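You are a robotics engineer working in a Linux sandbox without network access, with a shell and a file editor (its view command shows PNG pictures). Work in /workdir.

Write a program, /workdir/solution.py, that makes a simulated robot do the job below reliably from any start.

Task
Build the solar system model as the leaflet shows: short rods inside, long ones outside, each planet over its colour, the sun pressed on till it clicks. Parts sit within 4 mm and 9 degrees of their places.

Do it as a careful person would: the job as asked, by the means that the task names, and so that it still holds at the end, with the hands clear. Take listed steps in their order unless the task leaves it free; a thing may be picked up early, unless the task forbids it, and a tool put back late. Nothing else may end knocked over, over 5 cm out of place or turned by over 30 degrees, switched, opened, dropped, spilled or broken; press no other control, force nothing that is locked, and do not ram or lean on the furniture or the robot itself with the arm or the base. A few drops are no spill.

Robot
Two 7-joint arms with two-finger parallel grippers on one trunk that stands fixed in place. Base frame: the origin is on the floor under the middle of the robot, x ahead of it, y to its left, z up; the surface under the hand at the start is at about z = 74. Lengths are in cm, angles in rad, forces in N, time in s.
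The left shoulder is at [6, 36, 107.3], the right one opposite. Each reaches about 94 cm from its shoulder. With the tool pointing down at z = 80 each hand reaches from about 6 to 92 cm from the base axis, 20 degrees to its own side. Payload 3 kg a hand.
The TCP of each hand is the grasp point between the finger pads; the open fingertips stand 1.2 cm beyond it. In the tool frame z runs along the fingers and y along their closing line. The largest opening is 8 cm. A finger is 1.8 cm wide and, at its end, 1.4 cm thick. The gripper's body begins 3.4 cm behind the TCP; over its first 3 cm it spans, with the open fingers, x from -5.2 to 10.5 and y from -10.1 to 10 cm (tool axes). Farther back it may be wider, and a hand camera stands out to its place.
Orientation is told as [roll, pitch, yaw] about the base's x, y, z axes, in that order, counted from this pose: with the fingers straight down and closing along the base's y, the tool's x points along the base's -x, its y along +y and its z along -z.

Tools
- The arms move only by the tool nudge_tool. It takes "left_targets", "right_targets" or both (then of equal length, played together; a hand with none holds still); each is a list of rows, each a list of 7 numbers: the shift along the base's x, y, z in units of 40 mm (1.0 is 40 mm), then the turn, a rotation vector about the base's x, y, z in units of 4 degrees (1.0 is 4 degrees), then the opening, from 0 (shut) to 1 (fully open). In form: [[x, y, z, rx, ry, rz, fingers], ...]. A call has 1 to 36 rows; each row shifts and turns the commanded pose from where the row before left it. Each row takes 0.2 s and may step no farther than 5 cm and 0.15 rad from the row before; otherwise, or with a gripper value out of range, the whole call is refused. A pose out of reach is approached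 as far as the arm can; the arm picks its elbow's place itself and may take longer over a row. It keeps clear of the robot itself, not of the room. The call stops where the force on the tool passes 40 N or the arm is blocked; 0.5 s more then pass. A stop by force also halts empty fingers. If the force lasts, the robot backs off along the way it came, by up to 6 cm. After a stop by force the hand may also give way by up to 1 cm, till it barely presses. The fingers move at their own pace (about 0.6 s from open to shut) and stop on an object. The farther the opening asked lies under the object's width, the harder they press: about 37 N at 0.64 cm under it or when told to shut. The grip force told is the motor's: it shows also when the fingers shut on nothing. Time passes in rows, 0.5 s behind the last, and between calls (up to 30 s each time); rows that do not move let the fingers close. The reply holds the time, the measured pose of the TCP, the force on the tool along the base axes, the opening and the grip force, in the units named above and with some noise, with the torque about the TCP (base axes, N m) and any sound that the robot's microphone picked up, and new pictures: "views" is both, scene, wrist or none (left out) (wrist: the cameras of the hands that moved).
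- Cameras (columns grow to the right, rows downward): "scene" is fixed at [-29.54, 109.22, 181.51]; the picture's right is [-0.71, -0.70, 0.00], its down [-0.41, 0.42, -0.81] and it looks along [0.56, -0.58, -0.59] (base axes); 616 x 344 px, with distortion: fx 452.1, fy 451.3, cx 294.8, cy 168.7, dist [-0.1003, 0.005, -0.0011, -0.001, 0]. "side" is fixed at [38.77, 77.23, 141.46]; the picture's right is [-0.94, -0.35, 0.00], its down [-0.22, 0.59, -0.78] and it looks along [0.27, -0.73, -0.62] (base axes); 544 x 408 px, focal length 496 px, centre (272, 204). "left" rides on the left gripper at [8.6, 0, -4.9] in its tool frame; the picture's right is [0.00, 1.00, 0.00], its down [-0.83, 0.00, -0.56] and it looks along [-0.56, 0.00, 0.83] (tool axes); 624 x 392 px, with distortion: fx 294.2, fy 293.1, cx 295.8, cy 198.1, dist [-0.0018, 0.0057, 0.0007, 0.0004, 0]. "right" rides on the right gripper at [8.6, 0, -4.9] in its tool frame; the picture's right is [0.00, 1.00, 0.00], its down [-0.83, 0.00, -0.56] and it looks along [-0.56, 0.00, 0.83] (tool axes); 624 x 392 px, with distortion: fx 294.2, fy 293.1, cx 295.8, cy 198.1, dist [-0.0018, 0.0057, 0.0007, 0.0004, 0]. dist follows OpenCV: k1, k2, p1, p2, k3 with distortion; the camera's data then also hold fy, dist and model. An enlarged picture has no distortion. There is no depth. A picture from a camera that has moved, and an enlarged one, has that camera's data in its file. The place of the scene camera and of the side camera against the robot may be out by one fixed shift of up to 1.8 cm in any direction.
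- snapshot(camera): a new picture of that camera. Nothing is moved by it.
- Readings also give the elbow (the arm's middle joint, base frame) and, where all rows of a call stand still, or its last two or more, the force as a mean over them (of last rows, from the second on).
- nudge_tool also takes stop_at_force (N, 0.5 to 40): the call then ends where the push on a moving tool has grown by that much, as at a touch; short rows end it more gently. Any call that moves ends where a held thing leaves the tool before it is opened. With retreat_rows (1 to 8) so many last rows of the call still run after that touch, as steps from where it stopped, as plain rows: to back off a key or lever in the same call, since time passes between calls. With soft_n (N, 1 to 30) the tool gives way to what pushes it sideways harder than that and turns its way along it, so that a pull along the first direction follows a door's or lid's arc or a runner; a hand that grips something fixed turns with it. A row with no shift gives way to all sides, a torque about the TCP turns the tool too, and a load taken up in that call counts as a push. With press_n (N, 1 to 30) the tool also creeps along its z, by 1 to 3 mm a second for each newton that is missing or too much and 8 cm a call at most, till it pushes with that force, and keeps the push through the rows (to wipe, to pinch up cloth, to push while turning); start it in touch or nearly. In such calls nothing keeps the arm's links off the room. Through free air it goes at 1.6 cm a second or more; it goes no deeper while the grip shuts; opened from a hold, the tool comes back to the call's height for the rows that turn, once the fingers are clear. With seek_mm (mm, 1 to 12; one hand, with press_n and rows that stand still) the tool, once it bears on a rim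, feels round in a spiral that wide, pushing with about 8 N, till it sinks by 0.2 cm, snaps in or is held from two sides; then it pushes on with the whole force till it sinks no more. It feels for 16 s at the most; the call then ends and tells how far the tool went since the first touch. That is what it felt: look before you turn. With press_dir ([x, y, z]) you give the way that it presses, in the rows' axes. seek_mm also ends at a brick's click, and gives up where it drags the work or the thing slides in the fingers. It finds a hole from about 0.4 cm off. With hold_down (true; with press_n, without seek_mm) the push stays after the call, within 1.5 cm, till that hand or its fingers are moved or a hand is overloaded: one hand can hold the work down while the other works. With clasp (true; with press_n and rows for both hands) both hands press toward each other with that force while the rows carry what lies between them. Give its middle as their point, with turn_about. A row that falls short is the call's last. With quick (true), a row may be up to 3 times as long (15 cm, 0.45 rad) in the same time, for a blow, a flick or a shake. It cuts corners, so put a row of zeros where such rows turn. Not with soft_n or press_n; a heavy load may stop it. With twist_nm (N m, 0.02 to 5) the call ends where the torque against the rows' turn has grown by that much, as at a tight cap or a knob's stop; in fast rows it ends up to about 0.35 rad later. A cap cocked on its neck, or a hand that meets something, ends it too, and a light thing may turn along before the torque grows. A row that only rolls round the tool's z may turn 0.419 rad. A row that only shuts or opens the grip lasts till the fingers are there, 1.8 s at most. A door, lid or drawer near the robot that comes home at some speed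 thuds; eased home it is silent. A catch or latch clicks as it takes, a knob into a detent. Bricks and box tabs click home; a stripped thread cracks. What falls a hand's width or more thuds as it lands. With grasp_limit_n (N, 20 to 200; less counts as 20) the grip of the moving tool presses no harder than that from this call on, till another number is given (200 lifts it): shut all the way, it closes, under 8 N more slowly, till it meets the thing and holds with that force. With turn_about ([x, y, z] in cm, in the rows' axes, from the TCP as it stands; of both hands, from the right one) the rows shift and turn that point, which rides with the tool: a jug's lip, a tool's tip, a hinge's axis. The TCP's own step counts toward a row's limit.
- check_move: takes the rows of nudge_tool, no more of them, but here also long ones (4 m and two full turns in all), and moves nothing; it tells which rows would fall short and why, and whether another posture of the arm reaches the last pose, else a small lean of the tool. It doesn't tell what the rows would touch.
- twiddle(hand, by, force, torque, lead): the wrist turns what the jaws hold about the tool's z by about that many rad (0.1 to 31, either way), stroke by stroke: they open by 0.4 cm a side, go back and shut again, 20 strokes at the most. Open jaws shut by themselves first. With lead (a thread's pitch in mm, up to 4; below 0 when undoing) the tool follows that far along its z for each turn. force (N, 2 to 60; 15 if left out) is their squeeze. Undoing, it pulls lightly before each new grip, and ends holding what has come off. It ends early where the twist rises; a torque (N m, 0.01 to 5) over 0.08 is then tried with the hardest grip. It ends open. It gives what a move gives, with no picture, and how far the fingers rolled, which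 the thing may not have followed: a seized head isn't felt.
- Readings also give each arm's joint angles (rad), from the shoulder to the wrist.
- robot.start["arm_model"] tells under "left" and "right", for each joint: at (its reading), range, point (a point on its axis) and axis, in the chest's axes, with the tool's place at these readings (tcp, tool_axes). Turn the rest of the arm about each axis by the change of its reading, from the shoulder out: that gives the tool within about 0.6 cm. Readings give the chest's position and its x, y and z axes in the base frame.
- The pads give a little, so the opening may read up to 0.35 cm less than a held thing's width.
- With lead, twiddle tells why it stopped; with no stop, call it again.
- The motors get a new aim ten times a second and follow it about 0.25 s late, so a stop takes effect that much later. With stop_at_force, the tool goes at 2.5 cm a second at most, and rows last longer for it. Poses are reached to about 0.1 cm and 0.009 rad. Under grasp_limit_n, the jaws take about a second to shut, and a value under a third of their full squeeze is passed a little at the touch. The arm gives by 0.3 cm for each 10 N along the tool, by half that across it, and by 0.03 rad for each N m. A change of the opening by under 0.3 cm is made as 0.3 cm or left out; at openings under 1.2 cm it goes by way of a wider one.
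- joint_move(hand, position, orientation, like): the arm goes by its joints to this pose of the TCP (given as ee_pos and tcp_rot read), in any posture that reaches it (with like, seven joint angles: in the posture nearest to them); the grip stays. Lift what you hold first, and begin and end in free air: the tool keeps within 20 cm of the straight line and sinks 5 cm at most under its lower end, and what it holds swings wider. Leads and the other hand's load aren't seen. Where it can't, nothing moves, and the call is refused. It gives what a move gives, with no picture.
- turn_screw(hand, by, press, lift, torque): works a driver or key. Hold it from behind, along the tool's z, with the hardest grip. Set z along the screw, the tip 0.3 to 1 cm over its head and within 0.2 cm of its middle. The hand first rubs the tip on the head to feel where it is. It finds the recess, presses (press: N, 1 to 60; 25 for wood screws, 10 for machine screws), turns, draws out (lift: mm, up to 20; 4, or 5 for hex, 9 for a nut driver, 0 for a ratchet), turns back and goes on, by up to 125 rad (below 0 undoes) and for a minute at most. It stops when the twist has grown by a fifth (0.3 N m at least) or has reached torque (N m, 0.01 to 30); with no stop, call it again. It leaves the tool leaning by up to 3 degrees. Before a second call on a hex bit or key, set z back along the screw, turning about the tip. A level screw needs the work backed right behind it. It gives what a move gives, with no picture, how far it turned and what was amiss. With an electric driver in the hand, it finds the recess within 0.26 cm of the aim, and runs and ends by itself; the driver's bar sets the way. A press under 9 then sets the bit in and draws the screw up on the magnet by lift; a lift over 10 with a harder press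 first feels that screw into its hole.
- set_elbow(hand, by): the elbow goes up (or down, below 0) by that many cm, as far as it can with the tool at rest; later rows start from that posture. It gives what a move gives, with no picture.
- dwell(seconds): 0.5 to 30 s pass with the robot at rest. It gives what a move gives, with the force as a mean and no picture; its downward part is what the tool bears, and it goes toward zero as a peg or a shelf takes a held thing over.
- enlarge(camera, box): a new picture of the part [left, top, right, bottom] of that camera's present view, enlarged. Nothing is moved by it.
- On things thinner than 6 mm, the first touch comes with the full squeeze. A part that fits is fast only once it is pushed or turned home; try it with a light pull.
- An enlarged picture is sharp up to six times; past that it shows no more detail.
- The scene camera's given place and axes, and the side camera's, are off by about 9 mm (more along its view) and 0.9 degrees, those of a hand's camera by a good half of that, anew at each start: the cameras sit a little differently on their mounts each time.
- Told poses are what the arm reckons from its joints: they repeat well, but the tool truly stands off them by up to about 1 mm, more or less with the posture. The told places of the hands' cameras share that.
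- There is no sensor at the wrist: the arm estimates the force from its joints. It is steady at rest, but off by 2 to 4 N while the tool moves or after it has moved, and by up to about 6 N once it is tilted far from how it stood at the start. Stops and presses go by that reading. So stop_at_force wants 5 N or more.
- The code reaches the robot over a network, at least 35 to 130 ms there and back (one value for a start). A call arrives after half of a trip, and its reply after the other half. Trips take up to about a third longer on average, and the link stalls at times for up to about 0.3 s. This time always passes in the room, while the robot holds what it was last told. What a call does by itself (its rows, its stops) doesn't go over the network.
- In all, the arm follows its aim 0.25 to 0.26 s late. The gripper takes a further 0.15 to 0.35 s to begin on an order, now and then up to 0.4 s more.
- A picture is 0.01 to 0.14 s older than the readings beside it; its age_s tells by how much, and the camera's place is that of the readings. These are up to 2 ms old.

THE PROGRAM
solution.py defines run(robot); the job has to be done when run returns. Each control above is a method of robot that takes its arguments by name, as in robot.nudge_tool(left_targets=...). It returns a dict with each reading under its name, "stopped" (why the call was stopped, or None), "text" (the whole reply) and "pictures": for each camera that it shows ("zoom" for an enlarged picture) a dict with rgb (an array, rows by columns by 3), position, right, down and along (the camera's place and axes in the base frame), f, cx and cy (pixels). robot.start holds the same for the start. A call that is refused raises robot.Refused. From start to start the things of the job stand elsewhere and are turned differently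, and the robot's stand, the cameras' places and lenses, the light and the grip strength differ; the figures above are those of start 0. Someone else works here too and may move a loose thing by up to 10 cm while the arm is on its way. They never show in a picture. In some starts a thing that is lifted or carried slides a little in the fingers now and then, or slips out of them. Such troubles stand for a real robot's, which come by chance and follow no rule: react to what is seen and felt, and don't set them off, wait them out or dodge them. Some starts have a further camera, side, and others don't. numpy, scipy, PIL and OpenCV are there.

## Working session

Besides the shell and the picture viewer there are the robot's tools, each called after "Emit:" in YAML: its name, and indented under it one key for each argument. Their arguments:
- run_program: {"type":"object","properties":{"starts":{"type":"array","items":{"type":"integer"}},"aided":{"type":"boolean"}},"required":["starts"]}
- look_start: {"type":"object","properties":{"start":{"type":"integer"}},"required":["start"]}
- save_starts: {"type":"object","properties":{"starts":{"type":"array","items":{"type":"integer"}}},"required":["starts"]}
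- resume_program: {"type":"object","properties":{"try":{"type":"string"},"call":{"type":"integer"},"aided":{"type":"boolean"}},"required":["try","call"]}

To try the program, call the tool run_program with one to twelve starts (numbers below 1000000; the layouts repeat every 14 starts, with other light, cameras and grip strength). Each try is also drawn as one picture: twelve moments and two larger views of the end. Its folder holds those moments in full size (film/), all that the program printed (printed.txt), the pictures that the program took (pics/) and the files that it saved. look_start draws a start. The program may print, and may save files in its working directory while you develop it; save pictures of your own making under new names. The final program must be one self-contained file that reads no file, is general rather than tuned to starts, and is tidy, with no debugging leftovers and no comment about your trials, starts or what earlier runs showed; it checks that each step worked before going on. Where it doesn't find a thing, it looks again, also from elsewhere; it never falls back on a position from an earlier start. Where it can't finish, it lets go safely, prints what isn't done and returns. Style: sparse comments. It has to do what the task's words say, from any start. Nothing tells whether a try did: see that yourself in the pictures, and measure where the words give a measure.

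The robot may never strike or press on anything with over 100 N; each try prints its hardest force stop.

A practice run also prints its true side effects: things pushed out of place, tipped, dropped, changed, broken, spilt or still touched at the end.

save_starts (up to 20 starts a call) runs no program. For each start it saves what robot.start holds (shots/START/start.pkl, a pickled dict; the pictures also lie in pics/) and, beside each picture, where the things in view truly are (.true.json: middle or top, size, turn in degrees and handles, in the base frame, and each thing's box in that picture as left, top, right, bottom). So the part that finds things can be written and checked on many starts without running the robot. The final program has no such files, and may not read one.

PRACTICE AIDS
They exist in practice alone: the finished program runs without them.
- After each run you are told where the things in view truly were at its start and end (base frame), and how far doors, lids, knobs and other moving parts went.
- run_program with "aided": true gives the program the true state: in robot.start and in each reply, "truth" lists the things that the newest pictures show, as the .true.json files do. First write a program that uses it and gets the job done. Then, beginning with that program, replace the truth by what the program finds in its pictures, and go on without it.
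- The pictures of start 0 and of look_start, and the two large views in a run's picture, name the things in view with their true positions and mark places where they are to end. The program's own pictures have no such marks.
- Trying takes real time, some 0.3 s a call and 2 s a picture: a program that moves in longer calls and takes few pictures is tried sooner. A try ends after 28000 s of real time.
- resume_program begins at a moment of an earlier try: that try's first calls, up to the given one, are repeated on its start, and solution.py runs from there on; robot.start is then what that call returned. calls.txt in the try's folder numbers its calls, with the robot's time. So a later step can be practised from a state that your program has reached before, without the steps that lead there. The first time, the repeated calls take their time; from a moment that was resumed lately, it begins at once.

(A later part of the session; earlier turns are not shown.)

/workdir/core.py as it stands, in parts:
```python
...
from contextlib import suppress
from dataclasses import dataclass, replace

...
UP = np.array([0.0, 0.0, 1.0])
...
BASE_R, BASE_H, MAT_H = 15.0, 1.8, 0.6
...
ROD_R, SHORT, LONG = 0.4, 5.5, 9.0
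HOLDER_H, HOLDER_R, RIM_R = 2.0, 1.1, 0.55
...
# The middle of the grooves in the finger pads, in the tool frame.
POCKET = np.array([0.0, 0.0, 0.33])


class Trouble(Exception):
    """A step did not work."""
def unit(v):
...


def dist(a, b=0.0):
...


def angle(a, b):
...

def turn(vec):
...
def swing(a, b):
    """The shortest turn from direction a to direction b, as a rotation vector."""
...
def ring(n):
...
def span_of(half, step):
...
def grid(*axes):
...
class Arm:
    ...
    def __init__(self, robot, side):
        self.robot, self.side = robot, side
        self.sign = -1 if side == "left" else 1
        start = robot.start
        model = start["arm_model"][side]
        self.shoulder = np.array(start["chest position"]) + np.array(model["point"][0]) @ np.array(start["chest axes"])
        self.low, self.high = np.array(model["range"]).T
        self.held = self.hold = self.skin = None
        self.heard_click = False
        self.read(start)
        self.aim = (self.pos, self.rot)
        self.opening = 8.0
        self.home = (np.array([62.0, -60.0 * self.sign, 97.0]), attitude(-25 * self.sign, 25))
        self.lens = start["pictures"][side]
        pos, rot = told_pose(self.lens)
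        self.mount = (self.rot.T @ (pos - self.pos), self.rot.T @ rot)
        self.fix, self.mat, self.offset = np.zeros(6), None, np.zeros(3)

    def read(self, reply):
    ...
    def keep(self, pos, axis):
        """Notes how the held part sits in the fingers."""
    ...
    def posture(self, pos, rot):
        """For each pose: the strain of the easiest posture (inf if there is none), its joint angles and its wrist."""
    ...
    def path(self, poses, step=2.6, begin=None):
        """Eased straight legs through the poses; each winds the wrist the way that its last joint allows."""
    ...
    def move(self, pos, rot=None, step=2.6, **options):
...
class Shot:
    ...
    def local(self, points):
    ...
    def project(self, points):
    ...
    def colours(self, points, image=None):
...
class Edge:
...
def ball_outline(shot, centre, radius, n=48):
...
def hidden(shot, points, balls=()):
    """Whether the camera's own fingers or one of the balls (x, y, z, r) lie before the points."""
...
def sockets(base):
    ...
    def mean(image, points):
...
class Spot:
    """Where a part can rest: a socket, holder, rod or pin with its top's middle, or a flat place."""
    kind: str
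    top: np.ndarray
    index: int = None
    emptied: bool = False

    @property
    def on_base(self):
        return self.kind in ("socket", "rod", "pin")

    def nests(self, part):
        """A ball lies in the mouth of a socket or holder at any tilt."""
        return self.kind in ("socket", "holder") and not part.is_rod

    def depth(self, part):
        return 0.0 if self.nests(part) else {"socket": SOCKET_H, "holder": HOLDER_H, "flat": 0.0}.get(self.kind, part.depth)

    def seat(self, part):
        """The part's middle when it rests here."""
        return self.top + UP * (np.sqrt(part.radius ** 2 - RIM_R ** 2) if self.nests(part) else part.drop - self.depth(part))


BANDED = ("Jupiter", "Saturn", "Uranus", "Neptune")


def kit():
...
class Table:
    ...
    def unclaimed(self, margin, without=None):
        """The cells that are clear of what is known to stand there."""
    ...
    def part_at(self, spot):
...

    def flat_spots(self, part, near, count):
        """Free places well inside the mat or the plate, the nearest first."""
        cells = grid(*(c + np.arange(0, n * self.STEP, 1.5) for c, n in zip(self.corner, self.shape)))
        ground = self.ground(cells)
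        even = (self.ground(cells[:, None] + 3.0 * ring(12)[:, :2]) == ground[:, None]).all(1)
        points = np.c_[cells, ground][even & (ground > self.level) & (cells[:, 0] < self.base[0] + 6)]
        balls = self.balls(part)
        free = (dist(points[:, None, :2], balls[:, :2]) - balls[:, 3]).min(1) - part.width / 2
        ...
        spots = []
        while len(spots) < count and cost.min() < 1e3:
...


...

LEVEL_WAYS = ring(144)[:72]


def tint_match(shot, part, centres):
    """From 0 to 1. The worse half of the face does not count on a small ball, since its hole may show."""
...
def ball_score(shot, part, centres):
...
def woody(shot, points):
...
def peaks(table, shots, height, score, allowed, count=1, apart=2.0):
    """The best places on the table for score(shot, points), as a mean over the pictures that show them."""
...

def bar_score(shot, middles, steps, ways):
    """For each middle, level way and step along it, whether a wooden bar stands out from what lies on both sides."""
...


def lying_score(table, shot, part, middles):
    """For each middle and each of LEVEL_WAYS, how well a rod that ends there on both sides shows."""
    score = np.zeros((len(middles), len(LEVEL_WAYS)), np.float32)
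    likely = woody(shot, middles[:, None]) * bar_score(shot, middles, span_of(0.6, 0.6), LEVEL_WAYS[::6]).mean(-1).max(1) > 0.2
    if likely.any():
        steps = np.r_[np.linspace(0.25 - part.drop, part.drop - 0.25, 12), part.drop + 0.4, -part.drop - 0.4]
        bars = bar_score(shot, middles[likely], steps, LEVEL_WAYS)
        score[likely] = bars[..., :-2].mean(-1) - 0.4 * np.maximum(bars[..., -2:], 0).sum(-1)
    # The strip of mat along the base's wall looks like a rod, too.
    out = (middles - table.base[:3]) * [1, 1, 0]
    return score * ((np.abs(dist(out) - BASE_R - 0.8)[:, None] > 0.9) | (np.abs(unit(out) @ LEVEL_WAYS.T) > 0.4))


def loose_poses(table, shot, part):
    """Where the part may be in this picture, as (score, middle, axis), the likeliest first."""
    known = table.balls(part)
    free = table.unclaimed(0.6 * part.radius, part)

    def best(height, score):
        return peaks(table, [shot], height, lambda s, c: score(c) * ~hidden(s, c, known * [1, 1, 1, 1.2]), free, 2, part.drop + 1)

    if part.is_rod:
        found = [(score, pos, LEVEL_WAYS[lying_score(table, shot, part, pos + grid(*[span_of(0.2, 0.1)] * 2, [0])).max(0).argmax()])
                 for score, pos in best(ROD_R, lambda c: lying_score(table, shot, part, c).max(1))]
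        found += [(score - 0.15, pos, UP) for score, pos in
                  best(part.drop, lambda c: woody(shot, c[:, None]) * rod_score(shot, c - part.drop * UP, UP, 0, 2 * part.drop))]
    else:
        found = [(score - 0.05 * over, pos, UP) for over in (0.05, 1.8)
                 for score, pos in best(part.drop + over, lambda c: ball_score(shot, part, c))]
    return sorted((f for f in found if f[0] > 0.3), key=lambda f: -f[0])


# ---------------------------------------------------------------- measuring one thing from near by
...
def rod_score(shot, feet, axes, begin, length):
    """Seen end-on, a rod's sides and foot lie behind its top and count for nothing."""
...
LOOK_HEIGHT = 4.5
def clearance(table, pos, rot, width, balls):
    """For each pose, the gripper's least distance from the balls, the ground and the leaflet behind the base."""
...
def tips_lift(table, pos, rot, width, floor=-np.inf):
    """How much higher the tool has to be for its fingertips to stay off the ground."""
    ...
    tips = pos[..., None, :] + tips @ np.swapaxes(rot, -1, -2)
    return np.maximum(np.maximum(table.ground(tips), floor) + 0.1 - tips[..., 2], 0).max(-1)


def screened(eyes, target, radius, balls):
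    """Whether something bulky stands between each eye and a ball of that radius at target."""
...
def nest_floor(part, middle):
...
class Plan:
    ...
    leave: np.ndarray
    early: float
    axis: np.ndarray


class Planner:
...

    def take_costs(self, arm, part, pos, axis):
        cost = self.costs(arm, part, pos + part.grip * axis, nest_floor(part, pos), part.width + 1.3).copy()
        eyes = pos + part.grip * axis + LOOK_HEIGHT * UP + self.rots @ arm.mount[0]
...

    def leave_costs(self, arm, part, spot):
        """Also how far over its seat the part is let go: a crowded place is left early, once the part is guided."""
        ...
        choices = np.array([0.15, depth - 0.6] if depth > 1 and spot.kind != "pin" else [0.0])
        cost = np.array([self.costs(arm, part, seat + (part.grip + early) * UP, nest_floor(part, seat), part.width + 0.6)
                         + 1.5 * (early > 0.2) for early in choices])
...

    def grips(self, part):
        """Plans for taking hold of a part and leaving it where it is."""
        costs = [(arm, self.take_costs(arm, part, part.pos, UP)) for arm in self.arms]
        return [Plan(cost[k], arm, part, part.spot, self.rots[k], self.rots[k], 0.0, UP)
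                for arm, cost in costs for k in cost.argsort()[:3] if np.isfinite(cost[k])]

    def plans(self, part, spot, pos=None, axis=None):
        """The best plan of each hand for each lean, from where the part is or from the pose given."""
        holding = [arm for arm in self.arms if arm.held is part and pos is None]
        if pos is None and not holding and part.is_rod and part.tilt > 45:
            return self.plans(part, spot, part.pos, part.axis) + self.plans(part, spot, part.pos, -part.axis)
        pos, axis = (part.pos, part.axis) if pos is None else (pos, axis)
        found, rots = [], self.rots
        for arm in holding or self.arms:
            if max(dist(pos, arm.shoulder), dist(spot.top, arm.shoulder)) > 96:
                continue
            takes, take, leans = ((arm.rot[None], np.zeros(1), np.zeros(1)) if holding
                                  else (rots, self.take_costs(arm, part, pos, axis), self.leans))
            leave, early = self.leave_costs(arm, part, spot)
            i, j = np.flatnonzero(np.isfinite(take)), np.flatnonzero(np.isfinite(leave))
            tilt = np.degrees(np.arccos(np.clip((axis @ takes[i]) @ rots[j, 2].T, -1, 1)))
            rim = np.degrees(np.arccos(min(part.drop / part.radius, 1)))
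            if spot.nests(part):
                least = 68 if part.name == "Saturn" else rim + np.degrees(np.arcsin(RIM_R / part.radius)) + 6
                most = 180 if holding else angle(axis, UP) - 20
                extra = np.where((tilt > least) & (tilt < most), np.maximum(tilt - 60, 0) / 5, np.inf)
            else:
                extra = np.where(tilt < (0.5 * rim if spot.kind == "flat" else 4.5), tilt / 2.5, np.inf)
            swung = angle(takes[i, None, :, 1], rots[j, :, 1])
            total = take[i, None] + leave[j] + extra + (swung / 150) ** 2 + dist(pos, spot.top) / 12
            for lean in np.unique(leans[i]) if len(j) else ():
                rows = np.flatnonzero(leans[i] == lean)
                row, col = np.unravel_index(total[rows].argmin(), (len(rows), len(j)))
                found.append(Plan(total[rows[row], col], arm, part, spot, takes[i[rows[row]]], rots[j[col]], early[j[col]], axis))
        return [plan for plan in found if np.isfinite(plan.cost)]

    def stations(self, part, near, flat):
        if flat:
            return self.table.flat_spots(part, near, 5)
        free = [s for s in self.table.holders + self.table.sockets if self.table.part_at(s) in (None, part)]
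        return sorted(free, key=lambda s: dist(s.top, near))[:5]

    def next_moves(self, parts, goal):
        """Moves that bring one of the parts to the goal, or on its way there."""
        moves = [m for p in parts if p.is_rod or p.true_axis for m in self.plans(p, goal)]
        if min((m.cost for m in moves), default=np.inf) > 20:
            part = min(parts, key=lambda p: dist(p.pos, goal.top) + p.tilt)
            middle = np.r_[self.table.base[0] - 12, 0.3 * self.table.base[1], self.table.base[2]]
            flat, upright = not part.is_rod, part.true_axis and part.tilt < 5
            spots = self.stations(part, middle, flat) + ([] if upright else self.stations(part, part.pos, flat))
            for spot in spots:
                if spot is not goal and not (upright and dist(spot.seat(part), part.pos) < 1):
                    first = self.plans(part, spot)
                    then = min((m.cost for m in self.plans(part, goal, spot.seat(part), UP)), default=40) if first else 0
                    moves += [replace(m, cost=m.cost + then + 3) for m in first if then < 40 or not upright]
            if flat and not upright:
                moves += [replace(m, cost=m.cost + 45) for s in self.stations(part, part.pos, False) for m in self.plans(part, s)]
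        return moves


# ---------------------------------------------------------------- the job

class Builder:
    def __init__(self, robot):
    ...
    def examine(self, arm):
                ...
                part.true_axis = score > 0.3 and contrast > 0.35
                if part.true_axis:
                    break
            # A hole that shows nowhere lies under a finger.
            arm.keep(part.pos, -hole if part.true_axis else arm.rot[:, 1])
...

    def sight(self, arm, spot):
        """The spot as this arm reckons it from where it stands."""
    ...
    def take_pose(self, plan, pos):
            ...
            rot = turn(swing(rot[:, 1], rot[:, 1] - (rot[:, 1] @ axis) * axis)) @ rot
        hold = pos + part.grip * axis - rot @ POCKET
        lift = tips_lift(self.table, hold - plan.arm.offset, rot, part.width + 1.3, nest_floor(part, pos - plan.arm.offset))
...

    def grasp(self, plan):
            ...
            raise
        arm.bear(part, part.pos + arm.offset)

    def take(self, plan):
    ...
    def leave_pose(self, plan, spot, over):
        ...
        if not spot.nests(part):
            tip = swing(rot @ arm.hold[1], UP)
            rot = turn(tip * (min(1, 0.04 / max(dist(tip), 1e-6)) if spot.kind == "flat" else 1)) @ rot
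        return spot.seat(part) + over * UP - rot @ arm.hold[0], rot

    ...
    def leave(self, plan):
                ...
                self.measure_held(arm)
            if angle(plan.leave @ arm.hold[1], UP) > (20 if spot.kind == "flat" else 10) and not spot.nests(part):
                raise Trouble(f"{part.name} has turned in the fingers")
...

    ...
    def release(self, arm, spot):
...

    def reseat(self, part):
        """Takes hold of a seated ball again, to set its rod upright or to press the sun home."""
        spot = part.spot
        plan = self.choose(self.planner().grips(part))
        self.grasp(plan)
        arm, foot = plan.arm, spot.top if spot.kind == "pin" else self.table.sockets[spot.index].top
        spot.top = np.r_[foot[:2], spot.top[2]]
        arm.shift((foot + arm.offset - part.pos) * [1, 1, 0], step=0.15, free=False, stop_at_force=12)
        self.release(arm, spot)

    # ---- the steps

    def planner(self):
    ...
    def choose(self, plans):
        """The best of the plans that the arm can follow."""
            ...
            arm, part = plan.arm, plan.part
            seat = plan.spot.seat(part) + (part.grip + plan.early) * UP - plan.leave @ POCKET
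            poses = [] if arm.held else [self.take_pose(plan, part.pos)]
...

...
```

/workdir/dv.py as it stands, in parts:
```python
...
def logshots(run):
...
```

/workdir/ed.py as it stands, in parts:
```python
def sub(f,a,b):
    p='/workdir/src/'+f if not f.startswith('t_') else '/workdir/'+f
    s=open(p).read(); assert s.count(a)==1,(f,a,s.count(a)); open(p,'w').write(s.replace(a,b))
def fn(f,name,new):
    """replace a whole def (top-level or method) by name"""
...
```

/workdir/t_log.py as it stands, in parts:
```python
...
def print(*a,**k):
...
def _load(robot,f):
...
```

```bash
cd /workdir && cp -r src src_028 && cat > /tmp/e1.py <<'E'
import sys,re; sys.path.insert(0,'/workdir')
from ed import *
P='i_plan.py'; F='f_parts.py'; G='g_find.py'
sub('a_head.py','''POCKET = np.array([0.0, 0.0, 0.33])
''','''POCKET = np.array([0.0, 0.0, 0.33])
# How much wider than a part the fingers open to take it and to let it go.
GAPE, LOOSE = 0.9, 0.6
''')
for f in (P,J):
    s=open('src/'+f).read().replace('part.width + 1.3','part.width + GAPE').replace('part.width + 0.6','part.width + LOOSE'); open('src/'+f,'w').write(s)
sub(G,'''LEVEL_WAYS = ring(144)[:72]


''','')
sub(F,'''BANDED = ("Jupiter", "Saturn", "Uranus", "Neptune")
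''','''BANDED = ("Jupiter", "Saturn", "Uranus", "Neptune")
LEVEL_WAYS = ring(144)[:72]
''')
sub(F,'''    emptied: bool = False
''','''    emptied: bool = False
    axis: np.ndarray = field(default_factory=UP.copy)
''')
sub('a_head.py','import dataclass, replace','import dataclass, field, replace')
fn(F,'seat','''
    def seat(self, part):
        """The part's middle when it rests here."""
        if self.axis[2] == 0:
            return self.top + UP * part.radius
        return self.top + UP * (np.sqrt(part.radius ** 2 - RIM_R ** 2) if self.nests(part) else part.drop - self.depth(part))
''')
fn(F,'flat_spots','''
    def flat_spots(self, part, near, count, axis=UP):
        """Free places well inside the mat or the plate, the nearest first."""
        cells = grid(*(c + np.arange(0, n * self.STEP, 1.5) for c, n in zip(self.corner, self.shape)))
        ground, own = self.ground(cells), np.outer(np.linspace(-1, 1, 5), part.drop * axis[:2])
        even = (self.ground(cells[:, None, None] + own[:, None] + 3.0 * ring(12)[:, :2]) == ground[:, None, None]).all((1, 2))
        points = np.c_[cells, ground][even & (ground > self.level) & (cells[:, 0] < self.base[0] + 6)]
        balls = self.balls(part)
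        free = (dist(points[:, None, None, :2] + own[:, None], balls[:, :2]) - balls[:, 3]).min((1, 2)) - part.width / 2
        cost = dist(points[:, :2], near[:2]) + 60 / np.maximum(free, 0.01) + 1e3 * (free < 1.5)
        spots = []
        while len(spots) < count and cost.min() < 1e3:
            spots.append(Spot("flat", points[cost.argmin()], axis=axis))
            cost += 1e3 * (dist(points, spots[-1].top) < 6)
        return spots
''')
sub(P,'''    return np.maximum(np.maximum(table.ground(tips), floor) + 0.1 - tips[..., 2], 0).max(-1)''','''    ground = table.ground(tips[..., None, :] + 0.4 * ring(4)).max(-1)
    return np.maximum(np.maximum(ground, floor) + 0.1 - tips[..., 2], 0).max(-1)''')
sub(P,'''    early: float
    axis: np.ndarray
''','''    early: float
    axis: np.ndarray
    grip: float
''')
fn(P,'costs','''
    def costs(self, arm, part, middle, axis, grip, opening):
        """The cost of each attitude for holding the part at that pose, for a hand that comes straight down."""
        point = middle + grip * axis
        key = (arm.side, part, opening, *np.round(point, 2), *np.round(axis, 2))
        if key not in self.known:
            square = np.abs(self.rots[:, :, 1] @ axis) < (0.08 if part.is_rod or part.name == "Saturn" else 2)
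            self.known[key] = np.full(len(self.rots), np.inf)
            if square.any():
                self.known[key][square] = self.weigh(arm, part, point, self.rots[square], nest_floor(part, middle), opening)
        return self.known[key] + ((self.leans - 25) / 35) ** 2 + 8 * self.rots[:, 2, 1] ** 2

    def weigh(self, arm, part, point, rots, floor, opening):
        pos = point - rots @ POCKET
        lift = tips_lift(self.table, pos, rots, opening, floor)
        pos = pos + lift[:, None] * UP
        cost, _, wrist = arm.posture(pos, rots)
        cost += 4 * lift ** 2 + np.where(lift > (1.1 if part.is_rod else 0.8), np.inf, 0)
        ok = np.isfinite(cost)
        if ok.any():
            balls = self.table.balls(part)
            others = balls[dist(balls[:, :2], point[:2]) > 0.45]
            gap = np.minimum((dist(wrist[ok, None], balls[:, :3]) - balls[:, 3]).min(1), wrist[ok, 2] - self.table.level) - 7
            for height in np.linspace(0, LOOK_HEIGHT, 4):
                gap = np.minimum(gap, clearance(self.table, pos[ok] + height * UP, rots[ok], opening, others))
            cost[ok] += np.where(gap > 0.15, 2.5 / np.maximum(gap, 0.15) ** 1.3, np.inf)
        for side, place, rot in self.shunned:
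            if side == arm.side and dist(place[:2], point[:2]) < 1:
                cost += 1.5 + 6 * (np.einsum("nij,ij->n", rots, rot) > 2.8)
        return cost + max(-arm.sign * point[1] - 25, 0) / 3
''')
fn(P,'take_costs','''
    def take_costs(self, arm, part, pos, axis, grip):
        eyes = pos + grip * axis + LOOK_HEIGHT * UP + self.rots @ arm.mount[0]
        blind = screened(eyes, pos, 0.8 * part.radius, self.table.balls(part))
        return self.costs(arm, part, pos, axis, grip, part.width + GAPE) + 8 * blind
''')
fn(P,'leave_costs','''
    def leave_costs(self, arm, part, spot, grip):
        """Also how far over its seat the part is let go: a crowded place is left early, once the part is guided."""
        seat, depth = spot.seat(part), spot.depth(part)
        choices = np.array([0.15, depth - 0.6] if depth > 1 and spot.kind != "pin" else [0.0])
        if part.is_rod and depth:
            choices = choices[part.drop + grip - depth + choices > 1.6]
        cost = np.array([self.costs(arm, part, seat + early * UP, spot.axis, grip, part.width + LOOSE)
                         + 1.5 * (early > 0.2) for early in choices])
        return cost.min(0), choices[cost.argmin(0)]
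''')
sub(P,'self.take_costs(arm, part, part.pos, UP))','self.take_costs(arm, part, part.pos, UP, part.grip))')
sub(P,'self.rots[k], 0.0, UP)','self.rots[k], 0.0, UP, part.grip)')
fn(P,'plans','''
    def plans(self, part, spot, pos=None, axis=None):
        """The best plans of each hand, from where the part is or from the pose given."""
        for arm in self.arms:
            if arm.held is part and pos is None:
                return self.pair(arm, part, spot, part.axis, arm.grip, arm.rot[None], np.zeros(1))
        pos, axis = (part.pos, part.axis) if pos is None else (pos, axis)
        holds = [(axis, part.grip)]
        if part.is_rod and abs(axis[2]) < 0.9:
            holds = [(way, share * part.grip) for way in (axis, -axis) for share in (1, 0.5, 0)]
        return [plan for arm in self.arms if max(dist(pos, arm.shoulder), dist(spot.top, arm.shoulder)) < 96
                for way, grip in holds for plan in
                self.pair(arm, part, spot, way, grip, self.rots, self.take_costs(arm, part, pos, way, grip) + dist(pos, spot.top) / 12)]

    def pair(self, arm, part, spot, axis, grip, takes, take):
        """For each lean at the taking, the best pair of attitudes that brings the part to the spot as it has to be there."""
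        i = np.flatnonzero(np.isfinite(take))
        if not len(i):
            return []
        leave, early = self.leave_costs(arm, part, spot, grip)
        j, rots = np.flatnonzero(np.isfinite(leave)), self.rots
        tilt = np.degrees(np.arccos(np.clip((axis @ takes[i]) @ (spot.axis @ rots[j]).T, -1, 1)))
        rim = np.degrees(np.arccos(min(part.drop / part.radius, 1)))
        if spot.nests(part):
            least = 68 if part.name == "Saturn" else rim + np.degrees(np.arcsin(RIM_R / part.radius)) + 6
            most = 180 if arm.held is part else angle(axis, UP) - 20
            extra = np.where((tilt > least) & (tilt < most), np.maximum(tilt - 60, 0) / 5, np.inf)
        else:
            extra = np.where(tilt < max(0.5 * rim * (spot.kind == "flat"), 4.5), tilt / 2.5, np.inf)
        total = take[i, None] + leave[j] + extra + (angle(takes[i, None, :, 1], rots[j, :, 1]) / 150) ** 2
        found = []
        for lean in np.unique(self.leans[i]) if len(j) else ():
            rows = np.flatnonzero(self.leans[i] == lean)
            row, col = np.unravel_index(total[rows].argmin(), (len(rows), len(j)))
            found.append(Plan(total[rows[row], col], arm, part, spot, takes[i[rows[row]]], rots[j[col]], early[j[col]], axis, grip))
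        return [plan for plan in found if np.isfinite(plan.cost)]
''')
fn(P,'stations','''
    def free_mouths(self, part, near):
        free = [s for s in self.table.holders + self.table.sockets if self.table.part_at(s) in (None, part)]
        return sorted(free, key=lambda s: dist(s.top, near))[:5]

    def by_way_of(self, part, spots, goals, price=3):
        """Moves to the spots, each with the cost of the best move from there to one of the goals."""
        moves = []
        for spot in spots:
            first = self.plans(part, spot)
            then = [m.cost for goal in goals if first for m in self.plans(part, goal, spot.seat(part), spot.axis)]
            moves += [replace(m, cost=m.cost + min(then, default=40) + price) for m in first]
        return moves
''')
fn(P,'next_moves','''
    def next_moves(self, parts, goal):
        """Moves that bring one of the parts to the goal, or on its way there."""
        table = self.table
        moves = [m for p in parts if p.is_rod or p.true_axis for m in self.plans(p, goal)]
        if min((m.cost for m in moves), default=np.inf) < 20:
            return moves
        part = min(parts, key=lambda p: dist(p.pos, goal.top) + p.tilt)
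        upright = part.true_axis and part.tilt < 5
        nears = [np.r_[table.base[0] - 12, 0.3 * table.base[1], table.base[2]]] + [part.pos] * int(not upright)
        spots = [s for near in nears for s in (self.free_mouths(part, near) if part.is_rod else table.flat_spots(part, near, 5))]
        spots = [s for s in dict.fromkeys(spots) if s is not goal and not (upright and dist(s.seat(part), part.pos) < 1)]
        moves += self.by_way_of(part, spots, [goal])
        if part.is_rod and not moves:
            # A rod that cannot be raised from where it lies is laid down where it can.
            flats = [s for way in LEVEL_WAYS[::12] for s in table.flat_spots(part, part.pos, 2, way)]
            moves += self.by_way_of(part, flats, spots[:3])
        if not part.is_rod and not upright:
            moves += self.by_way_of(part, self.free_mouths(part, part.pos), [], 5)
        return moves
''')
fn('b_arm.py','bear','''
    def bear(self, part, pos, grip):
        """The fingers have shut on the part and drawn it to their middle."""
        self.held, self.grip, self.heard_click = part, grip, False
        self.keep(pos - self.rot[:, 1] * ((pos + grip * part.axis - self.pos) @ self.rot[:, 1]), part.axis)
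        self.skin = part.skin and (part.skin[0] @ self.rot, part.skin[1])
''')
sub('b_arm.py','self.held = self.hold = self.skin = None','self.held = self.hold = self.grip = self.skin = None')
sub(J,'hold = pos + part.grip * axis - rot @ POCKET','hold = pos + plan.grip * axis - rot @ POCKET')
sub(J,'arm.bear(part, part.pos + arm.offset)','arm.bear(part, part.pos + arm.offset, plan.grip)')
sub(J,'tip = swing(rot @ arm.hold[1], UP)','tip = swing(rot @ arm.hold[1], spot.axis)')
sub(J,'''if spot.kind == "flat" else 1)) @ rot''','''if spot.kind == "flat" and not part.is_rod else 1)) @ rot''')
sub(J,'if angle(plan.leave @ arm.hold[1], UP) >','if angle(plan.leave @ arm.hold[1], spot.axis) >')
sub(J,'''        if part.true_axis:
            part.axis = UP
''','''        if part.true_axis:
            part.axis = spot.axis
''')
sub(J,'seat = plan.spot.seat(part) + (part.grip + plan.early) * UP - plan.leave @ POCKET','seat = plan.spot.seat(part) + plan.grip * plan.spot.axis + plan.early * UP - plan.leave @ POCKET')
fn(J,'reseat','''
    def reseat(self, part):
        """Takes hold of a seated ball again, to set its rod upright or to press the sun home."""
        spot = part.spot
        plan = self.choose(self.planner().grips(part))
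        self.grasp(plan)
        spot.top = np.r_[(spot if spot.kind == "pin" else self.table.sockets[spot.index]).top[:2], spot.top[2]]
        arm, foot = plan.arm, np.r_[self.sight(plan.arm, spot).top[:2], self.table.base[2]]
        right = turn(swing(part.pos - foot, UP))
        arm.move(foot + right @ (arm.pos - foot), right @ arm.rot, 0.15, free=False, stop_at_force=12)
        self.release(arm, spot)
''')
# hidden parts of a loose rod
fn(G,'bar_score','''
def bar_score(shot, clear, middles, steps, ways):
    """For each middle, level way and step along it: whether a wooden bar stands out from both sides, and whether that shows."""
    warm, ridges, shown = shot.soft[..., 0] - shot.soft[..., 2], [], []
    for way in ways:
        points, side = middles[:, None] + steps[:, None] * way, 0.6 * np.cross(UP, way)
        bar, a, b = (shot.colours(points + k * side, warm) for k in (0, 1, -1))
        ridges.append(np.clip((bar - np.maximum(a, b)) / (0.15 * np.abs(bar) + 5), -0.5, 1))
        shown.append(shot.colours(points, clear))
    return np.stack(ridges, 1) * np.stack(shown, 1), np.stack(shown, 1)
''')
fn(G,'lying_score','''
def lying_score(table, shot, part, middles):
    """For each middle and each of LEVEL_WAYS, how well a rod that ends there on both sides shows."""
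    clear = uncovered(shot, table.balls(part) + [0, 0, 0, 0.3])
    score = np.zeros((len(middles), len(LEVEL_WAYS)), np.float32)
    likely = bar_score(shot, clear, middles, span_of(1.6, 0.8), LEVEL_WAYS[::4])[0].mean(-1).max(1) > 0.35
    if likely.any():
        steps = np.r_[np.linspace(0.25 - part.drop, part.drop - 0.25, 12), part.drop + 0.4, -part.drop - 0.4]
        bars, shown = bar_score(shot, clear, middles[likely], steps, LEVEL_WAYS)
        score[likely] = bars[..., :-2].sum(-1) / (0.7 * shown[..., :-2].sum(-1) + 3.6) - 0.4 * np.maximum(bars[..., -2:], 0).sum(-1)
    # The strip of mat along the base's wall looks like a rod, too.
    out = (middles - table.base[:3]) * [1, 1, 0]
    return score * ((np.abs(dist(out) - BASE_R - 0.2)[:, None] > 1.5) | (np.abs(unit(out) @ LEVEL_WAYS.T) > 0.4))
''')
sub(G,'''def bar_score(''','''def uncovered(shot, balls):
    """A mask of the picture that is 0 where one of the balls shows."""
    clear = np.ones(shot.rgb.shape[:2], np.float32)
    for ball in balls[shot.local(balls[:, :3])[:, 2] > 3]:
        cv2.fillConvexPoly(clear, shot.project(ball_outline(shot, ball[:3], ball[3], 20).points).astype(np.int32), 0)
    return clear


def bar_score(''')
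fn(G,'loose_poses','''
def loose_poses(table, shot, part):
    """Where the part may be in this picture, as (score, middle, axis), the likeliest first."""
    known, free = table.balls(part) * [1, 1, 1, 1.1], table.unclaimed(0.6 * part.radius, part)

    def best(height, score):
        return peaks(table, [shot], height, lambda s, c: score(c) * ~hidden(s, c, known), free, 2, part.drop + 1)

    if part.is_rod:
        lying = peaks(table, [shot], ROD_R, lambda s, c: lying_score(table, s, part, c).max(1), np.ones_like(free), 2, part.drop + 1)
        found = [(score, pos, LEVEL_WAYS[lying_score(table, shot, part, pos + grid(*[span_of(0.2, 0.1)] * 2, [0])).max(0).argmax()])
                 for score, pos in lying]
        found += [(score, pos, UP) for score, pos in
                  best(part.drop, lambda c: woody(shot, c[:, None]) * rod_score(shot, c - part.drop * UP, UP, 0, 2 * part.drop))]
    else:
        found = [(score - 0.05 * over, pos, UP) for over in (0.05, 1.8)
                 for score, pos in best(part.drop + over, lambda c: ball_score(shot, part, c))]
    return sorted((f for f in found if f[0] > 0.35), key=lambda f: -f[0])
''')
E
python3 /tmp/e1.py && python3 mk.py t_log.py && cat > /tmp/a.py <<'E'
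import sys,time; sys.path.insert(0,'/workdir')
from dv import *
import solution as S, core
from core import *
for run,st,ns,k in (('028_start36',357,(360,363,366,372,375,386,407,433,478),0),('028_start39',118,(123,),0),('028_start32',145,(148,159),0),('028_start33',419,(425,),0),('026_start17',50,(67,104),9),('026_start24',50,(119,),13)):
    B=S._load(None,f'/workdir/runs/{run}/state{st}.pkl'); T=B.table
    p=T.parts[k] if k else next(p for p in T.parts if p.pos is None)
    for s in [s for s in logshots(run) if s.n in ns]:
        t=time.time(); r=core.loose_poses(T,s,p)
        print(run,s.n,p.name,f'{time.time()-t:.1f}s',[(round(float(f[0]),2),f[1][:2].round(1).tolist(),'up' if f[2][2] else round(np.degrees(np.arctan2(f[2][1],f[2][0])))) for f in r])
E
python3 /tmp/a.py
```

```text
028_start36 360 a long rod 1.3s [(0.44, [75.1, -27.6], 92)]
028_start36 363 a long rod 1.0s []
028_start36 366 a long rod 1.2s [(0.63, [75.1, -28.0], 95), (0.45, [75.3, -31.8], 'up')]
028_start36 372 a long rod 1.2s [(0.5, [71.1, -3.2], 95)]
028_start36 375 a long rod 0.9s [(0.37, [83.1, 8.2], 85), (0.35, [80.1, -12.8], 83)]
028_start36 386 a long rod 0.9s [(0.35, [82.7, 5.2], 83)]
028_start36 407 a long rod 1.0s [(0.55, [75.1, -28.0], 92)]
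028_start36 433 a long rod 1.1s [(0.54, [75.1, -28.0], 95), (0.38, [75.3, -31.8], 'up')]
028_start36 478 a long rod 1.1s []
028_start39 123 a short rod 1.3s [(0.89, [69.4, 15.1], 170), (0.77, [71.4, 11.9], 88)]
028_start32 148 a short rod 1.3s [(0.68, [71.4, 11.8], 88), (0.62, [82.8, 21.4], 85), (0.37, [69.8, 28.0], 'up')]
028_start32 159 a short rod 1.0s [(0.65, [69.8, 27.8], 'up'), (0.64, [71.2, 10.8], 90), (0.6, [82.6, 21.6], 90)]
028_start33 425 a long rod 1.0s [(0.69, [83.1, 9.5], 'up'), (0.61, [82.9, 9.9], 83)]
026_start17 67 a short rod 1.2s [(0.88, [76.0, -10.4], 150), (0.67, [71.4, 0.6], 88), (0.38, [77.4, -11.2], 'up'), (0.37, [66.6, -23.6], 'up')]
026_start17 104 a short rod 0.9s [(0.89, [60.8, 8.4], 145), (0.63, [71.2, 2.0], 85), (0.36, [58.8, 9.8], 'up')]
026_start24 119 a long rod 1.0s [(0.69, [85.9, 32.9], 138), (0.45, [82.5, 35.1], 'up')]
```

```bash
cd /workdir && wc -l src/*.py && ls
```

```text
  116 src/a_head.py
  211 src/b_arm.py
   69 src/c_shot.py
  167 src/d_fit.py
   68 src/e_base.py
  186 src/f_parts.py
  131 src/g_find.py
  136 src/h_close.py
  184 src/i_plan.py
  653 src/j_build.py
 1921 total
awk.py
core.py
dv.py
ed.py
fit0.py
kin.py
lg.py
lib0.py
mk.py
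mont.py
pics
runs
shots
solution.py
src
src_028
start0
study.py
study2.py
t_j.py
t_log.py
t_rod.py
t_survey.py
t_tip.py
tab.py
```

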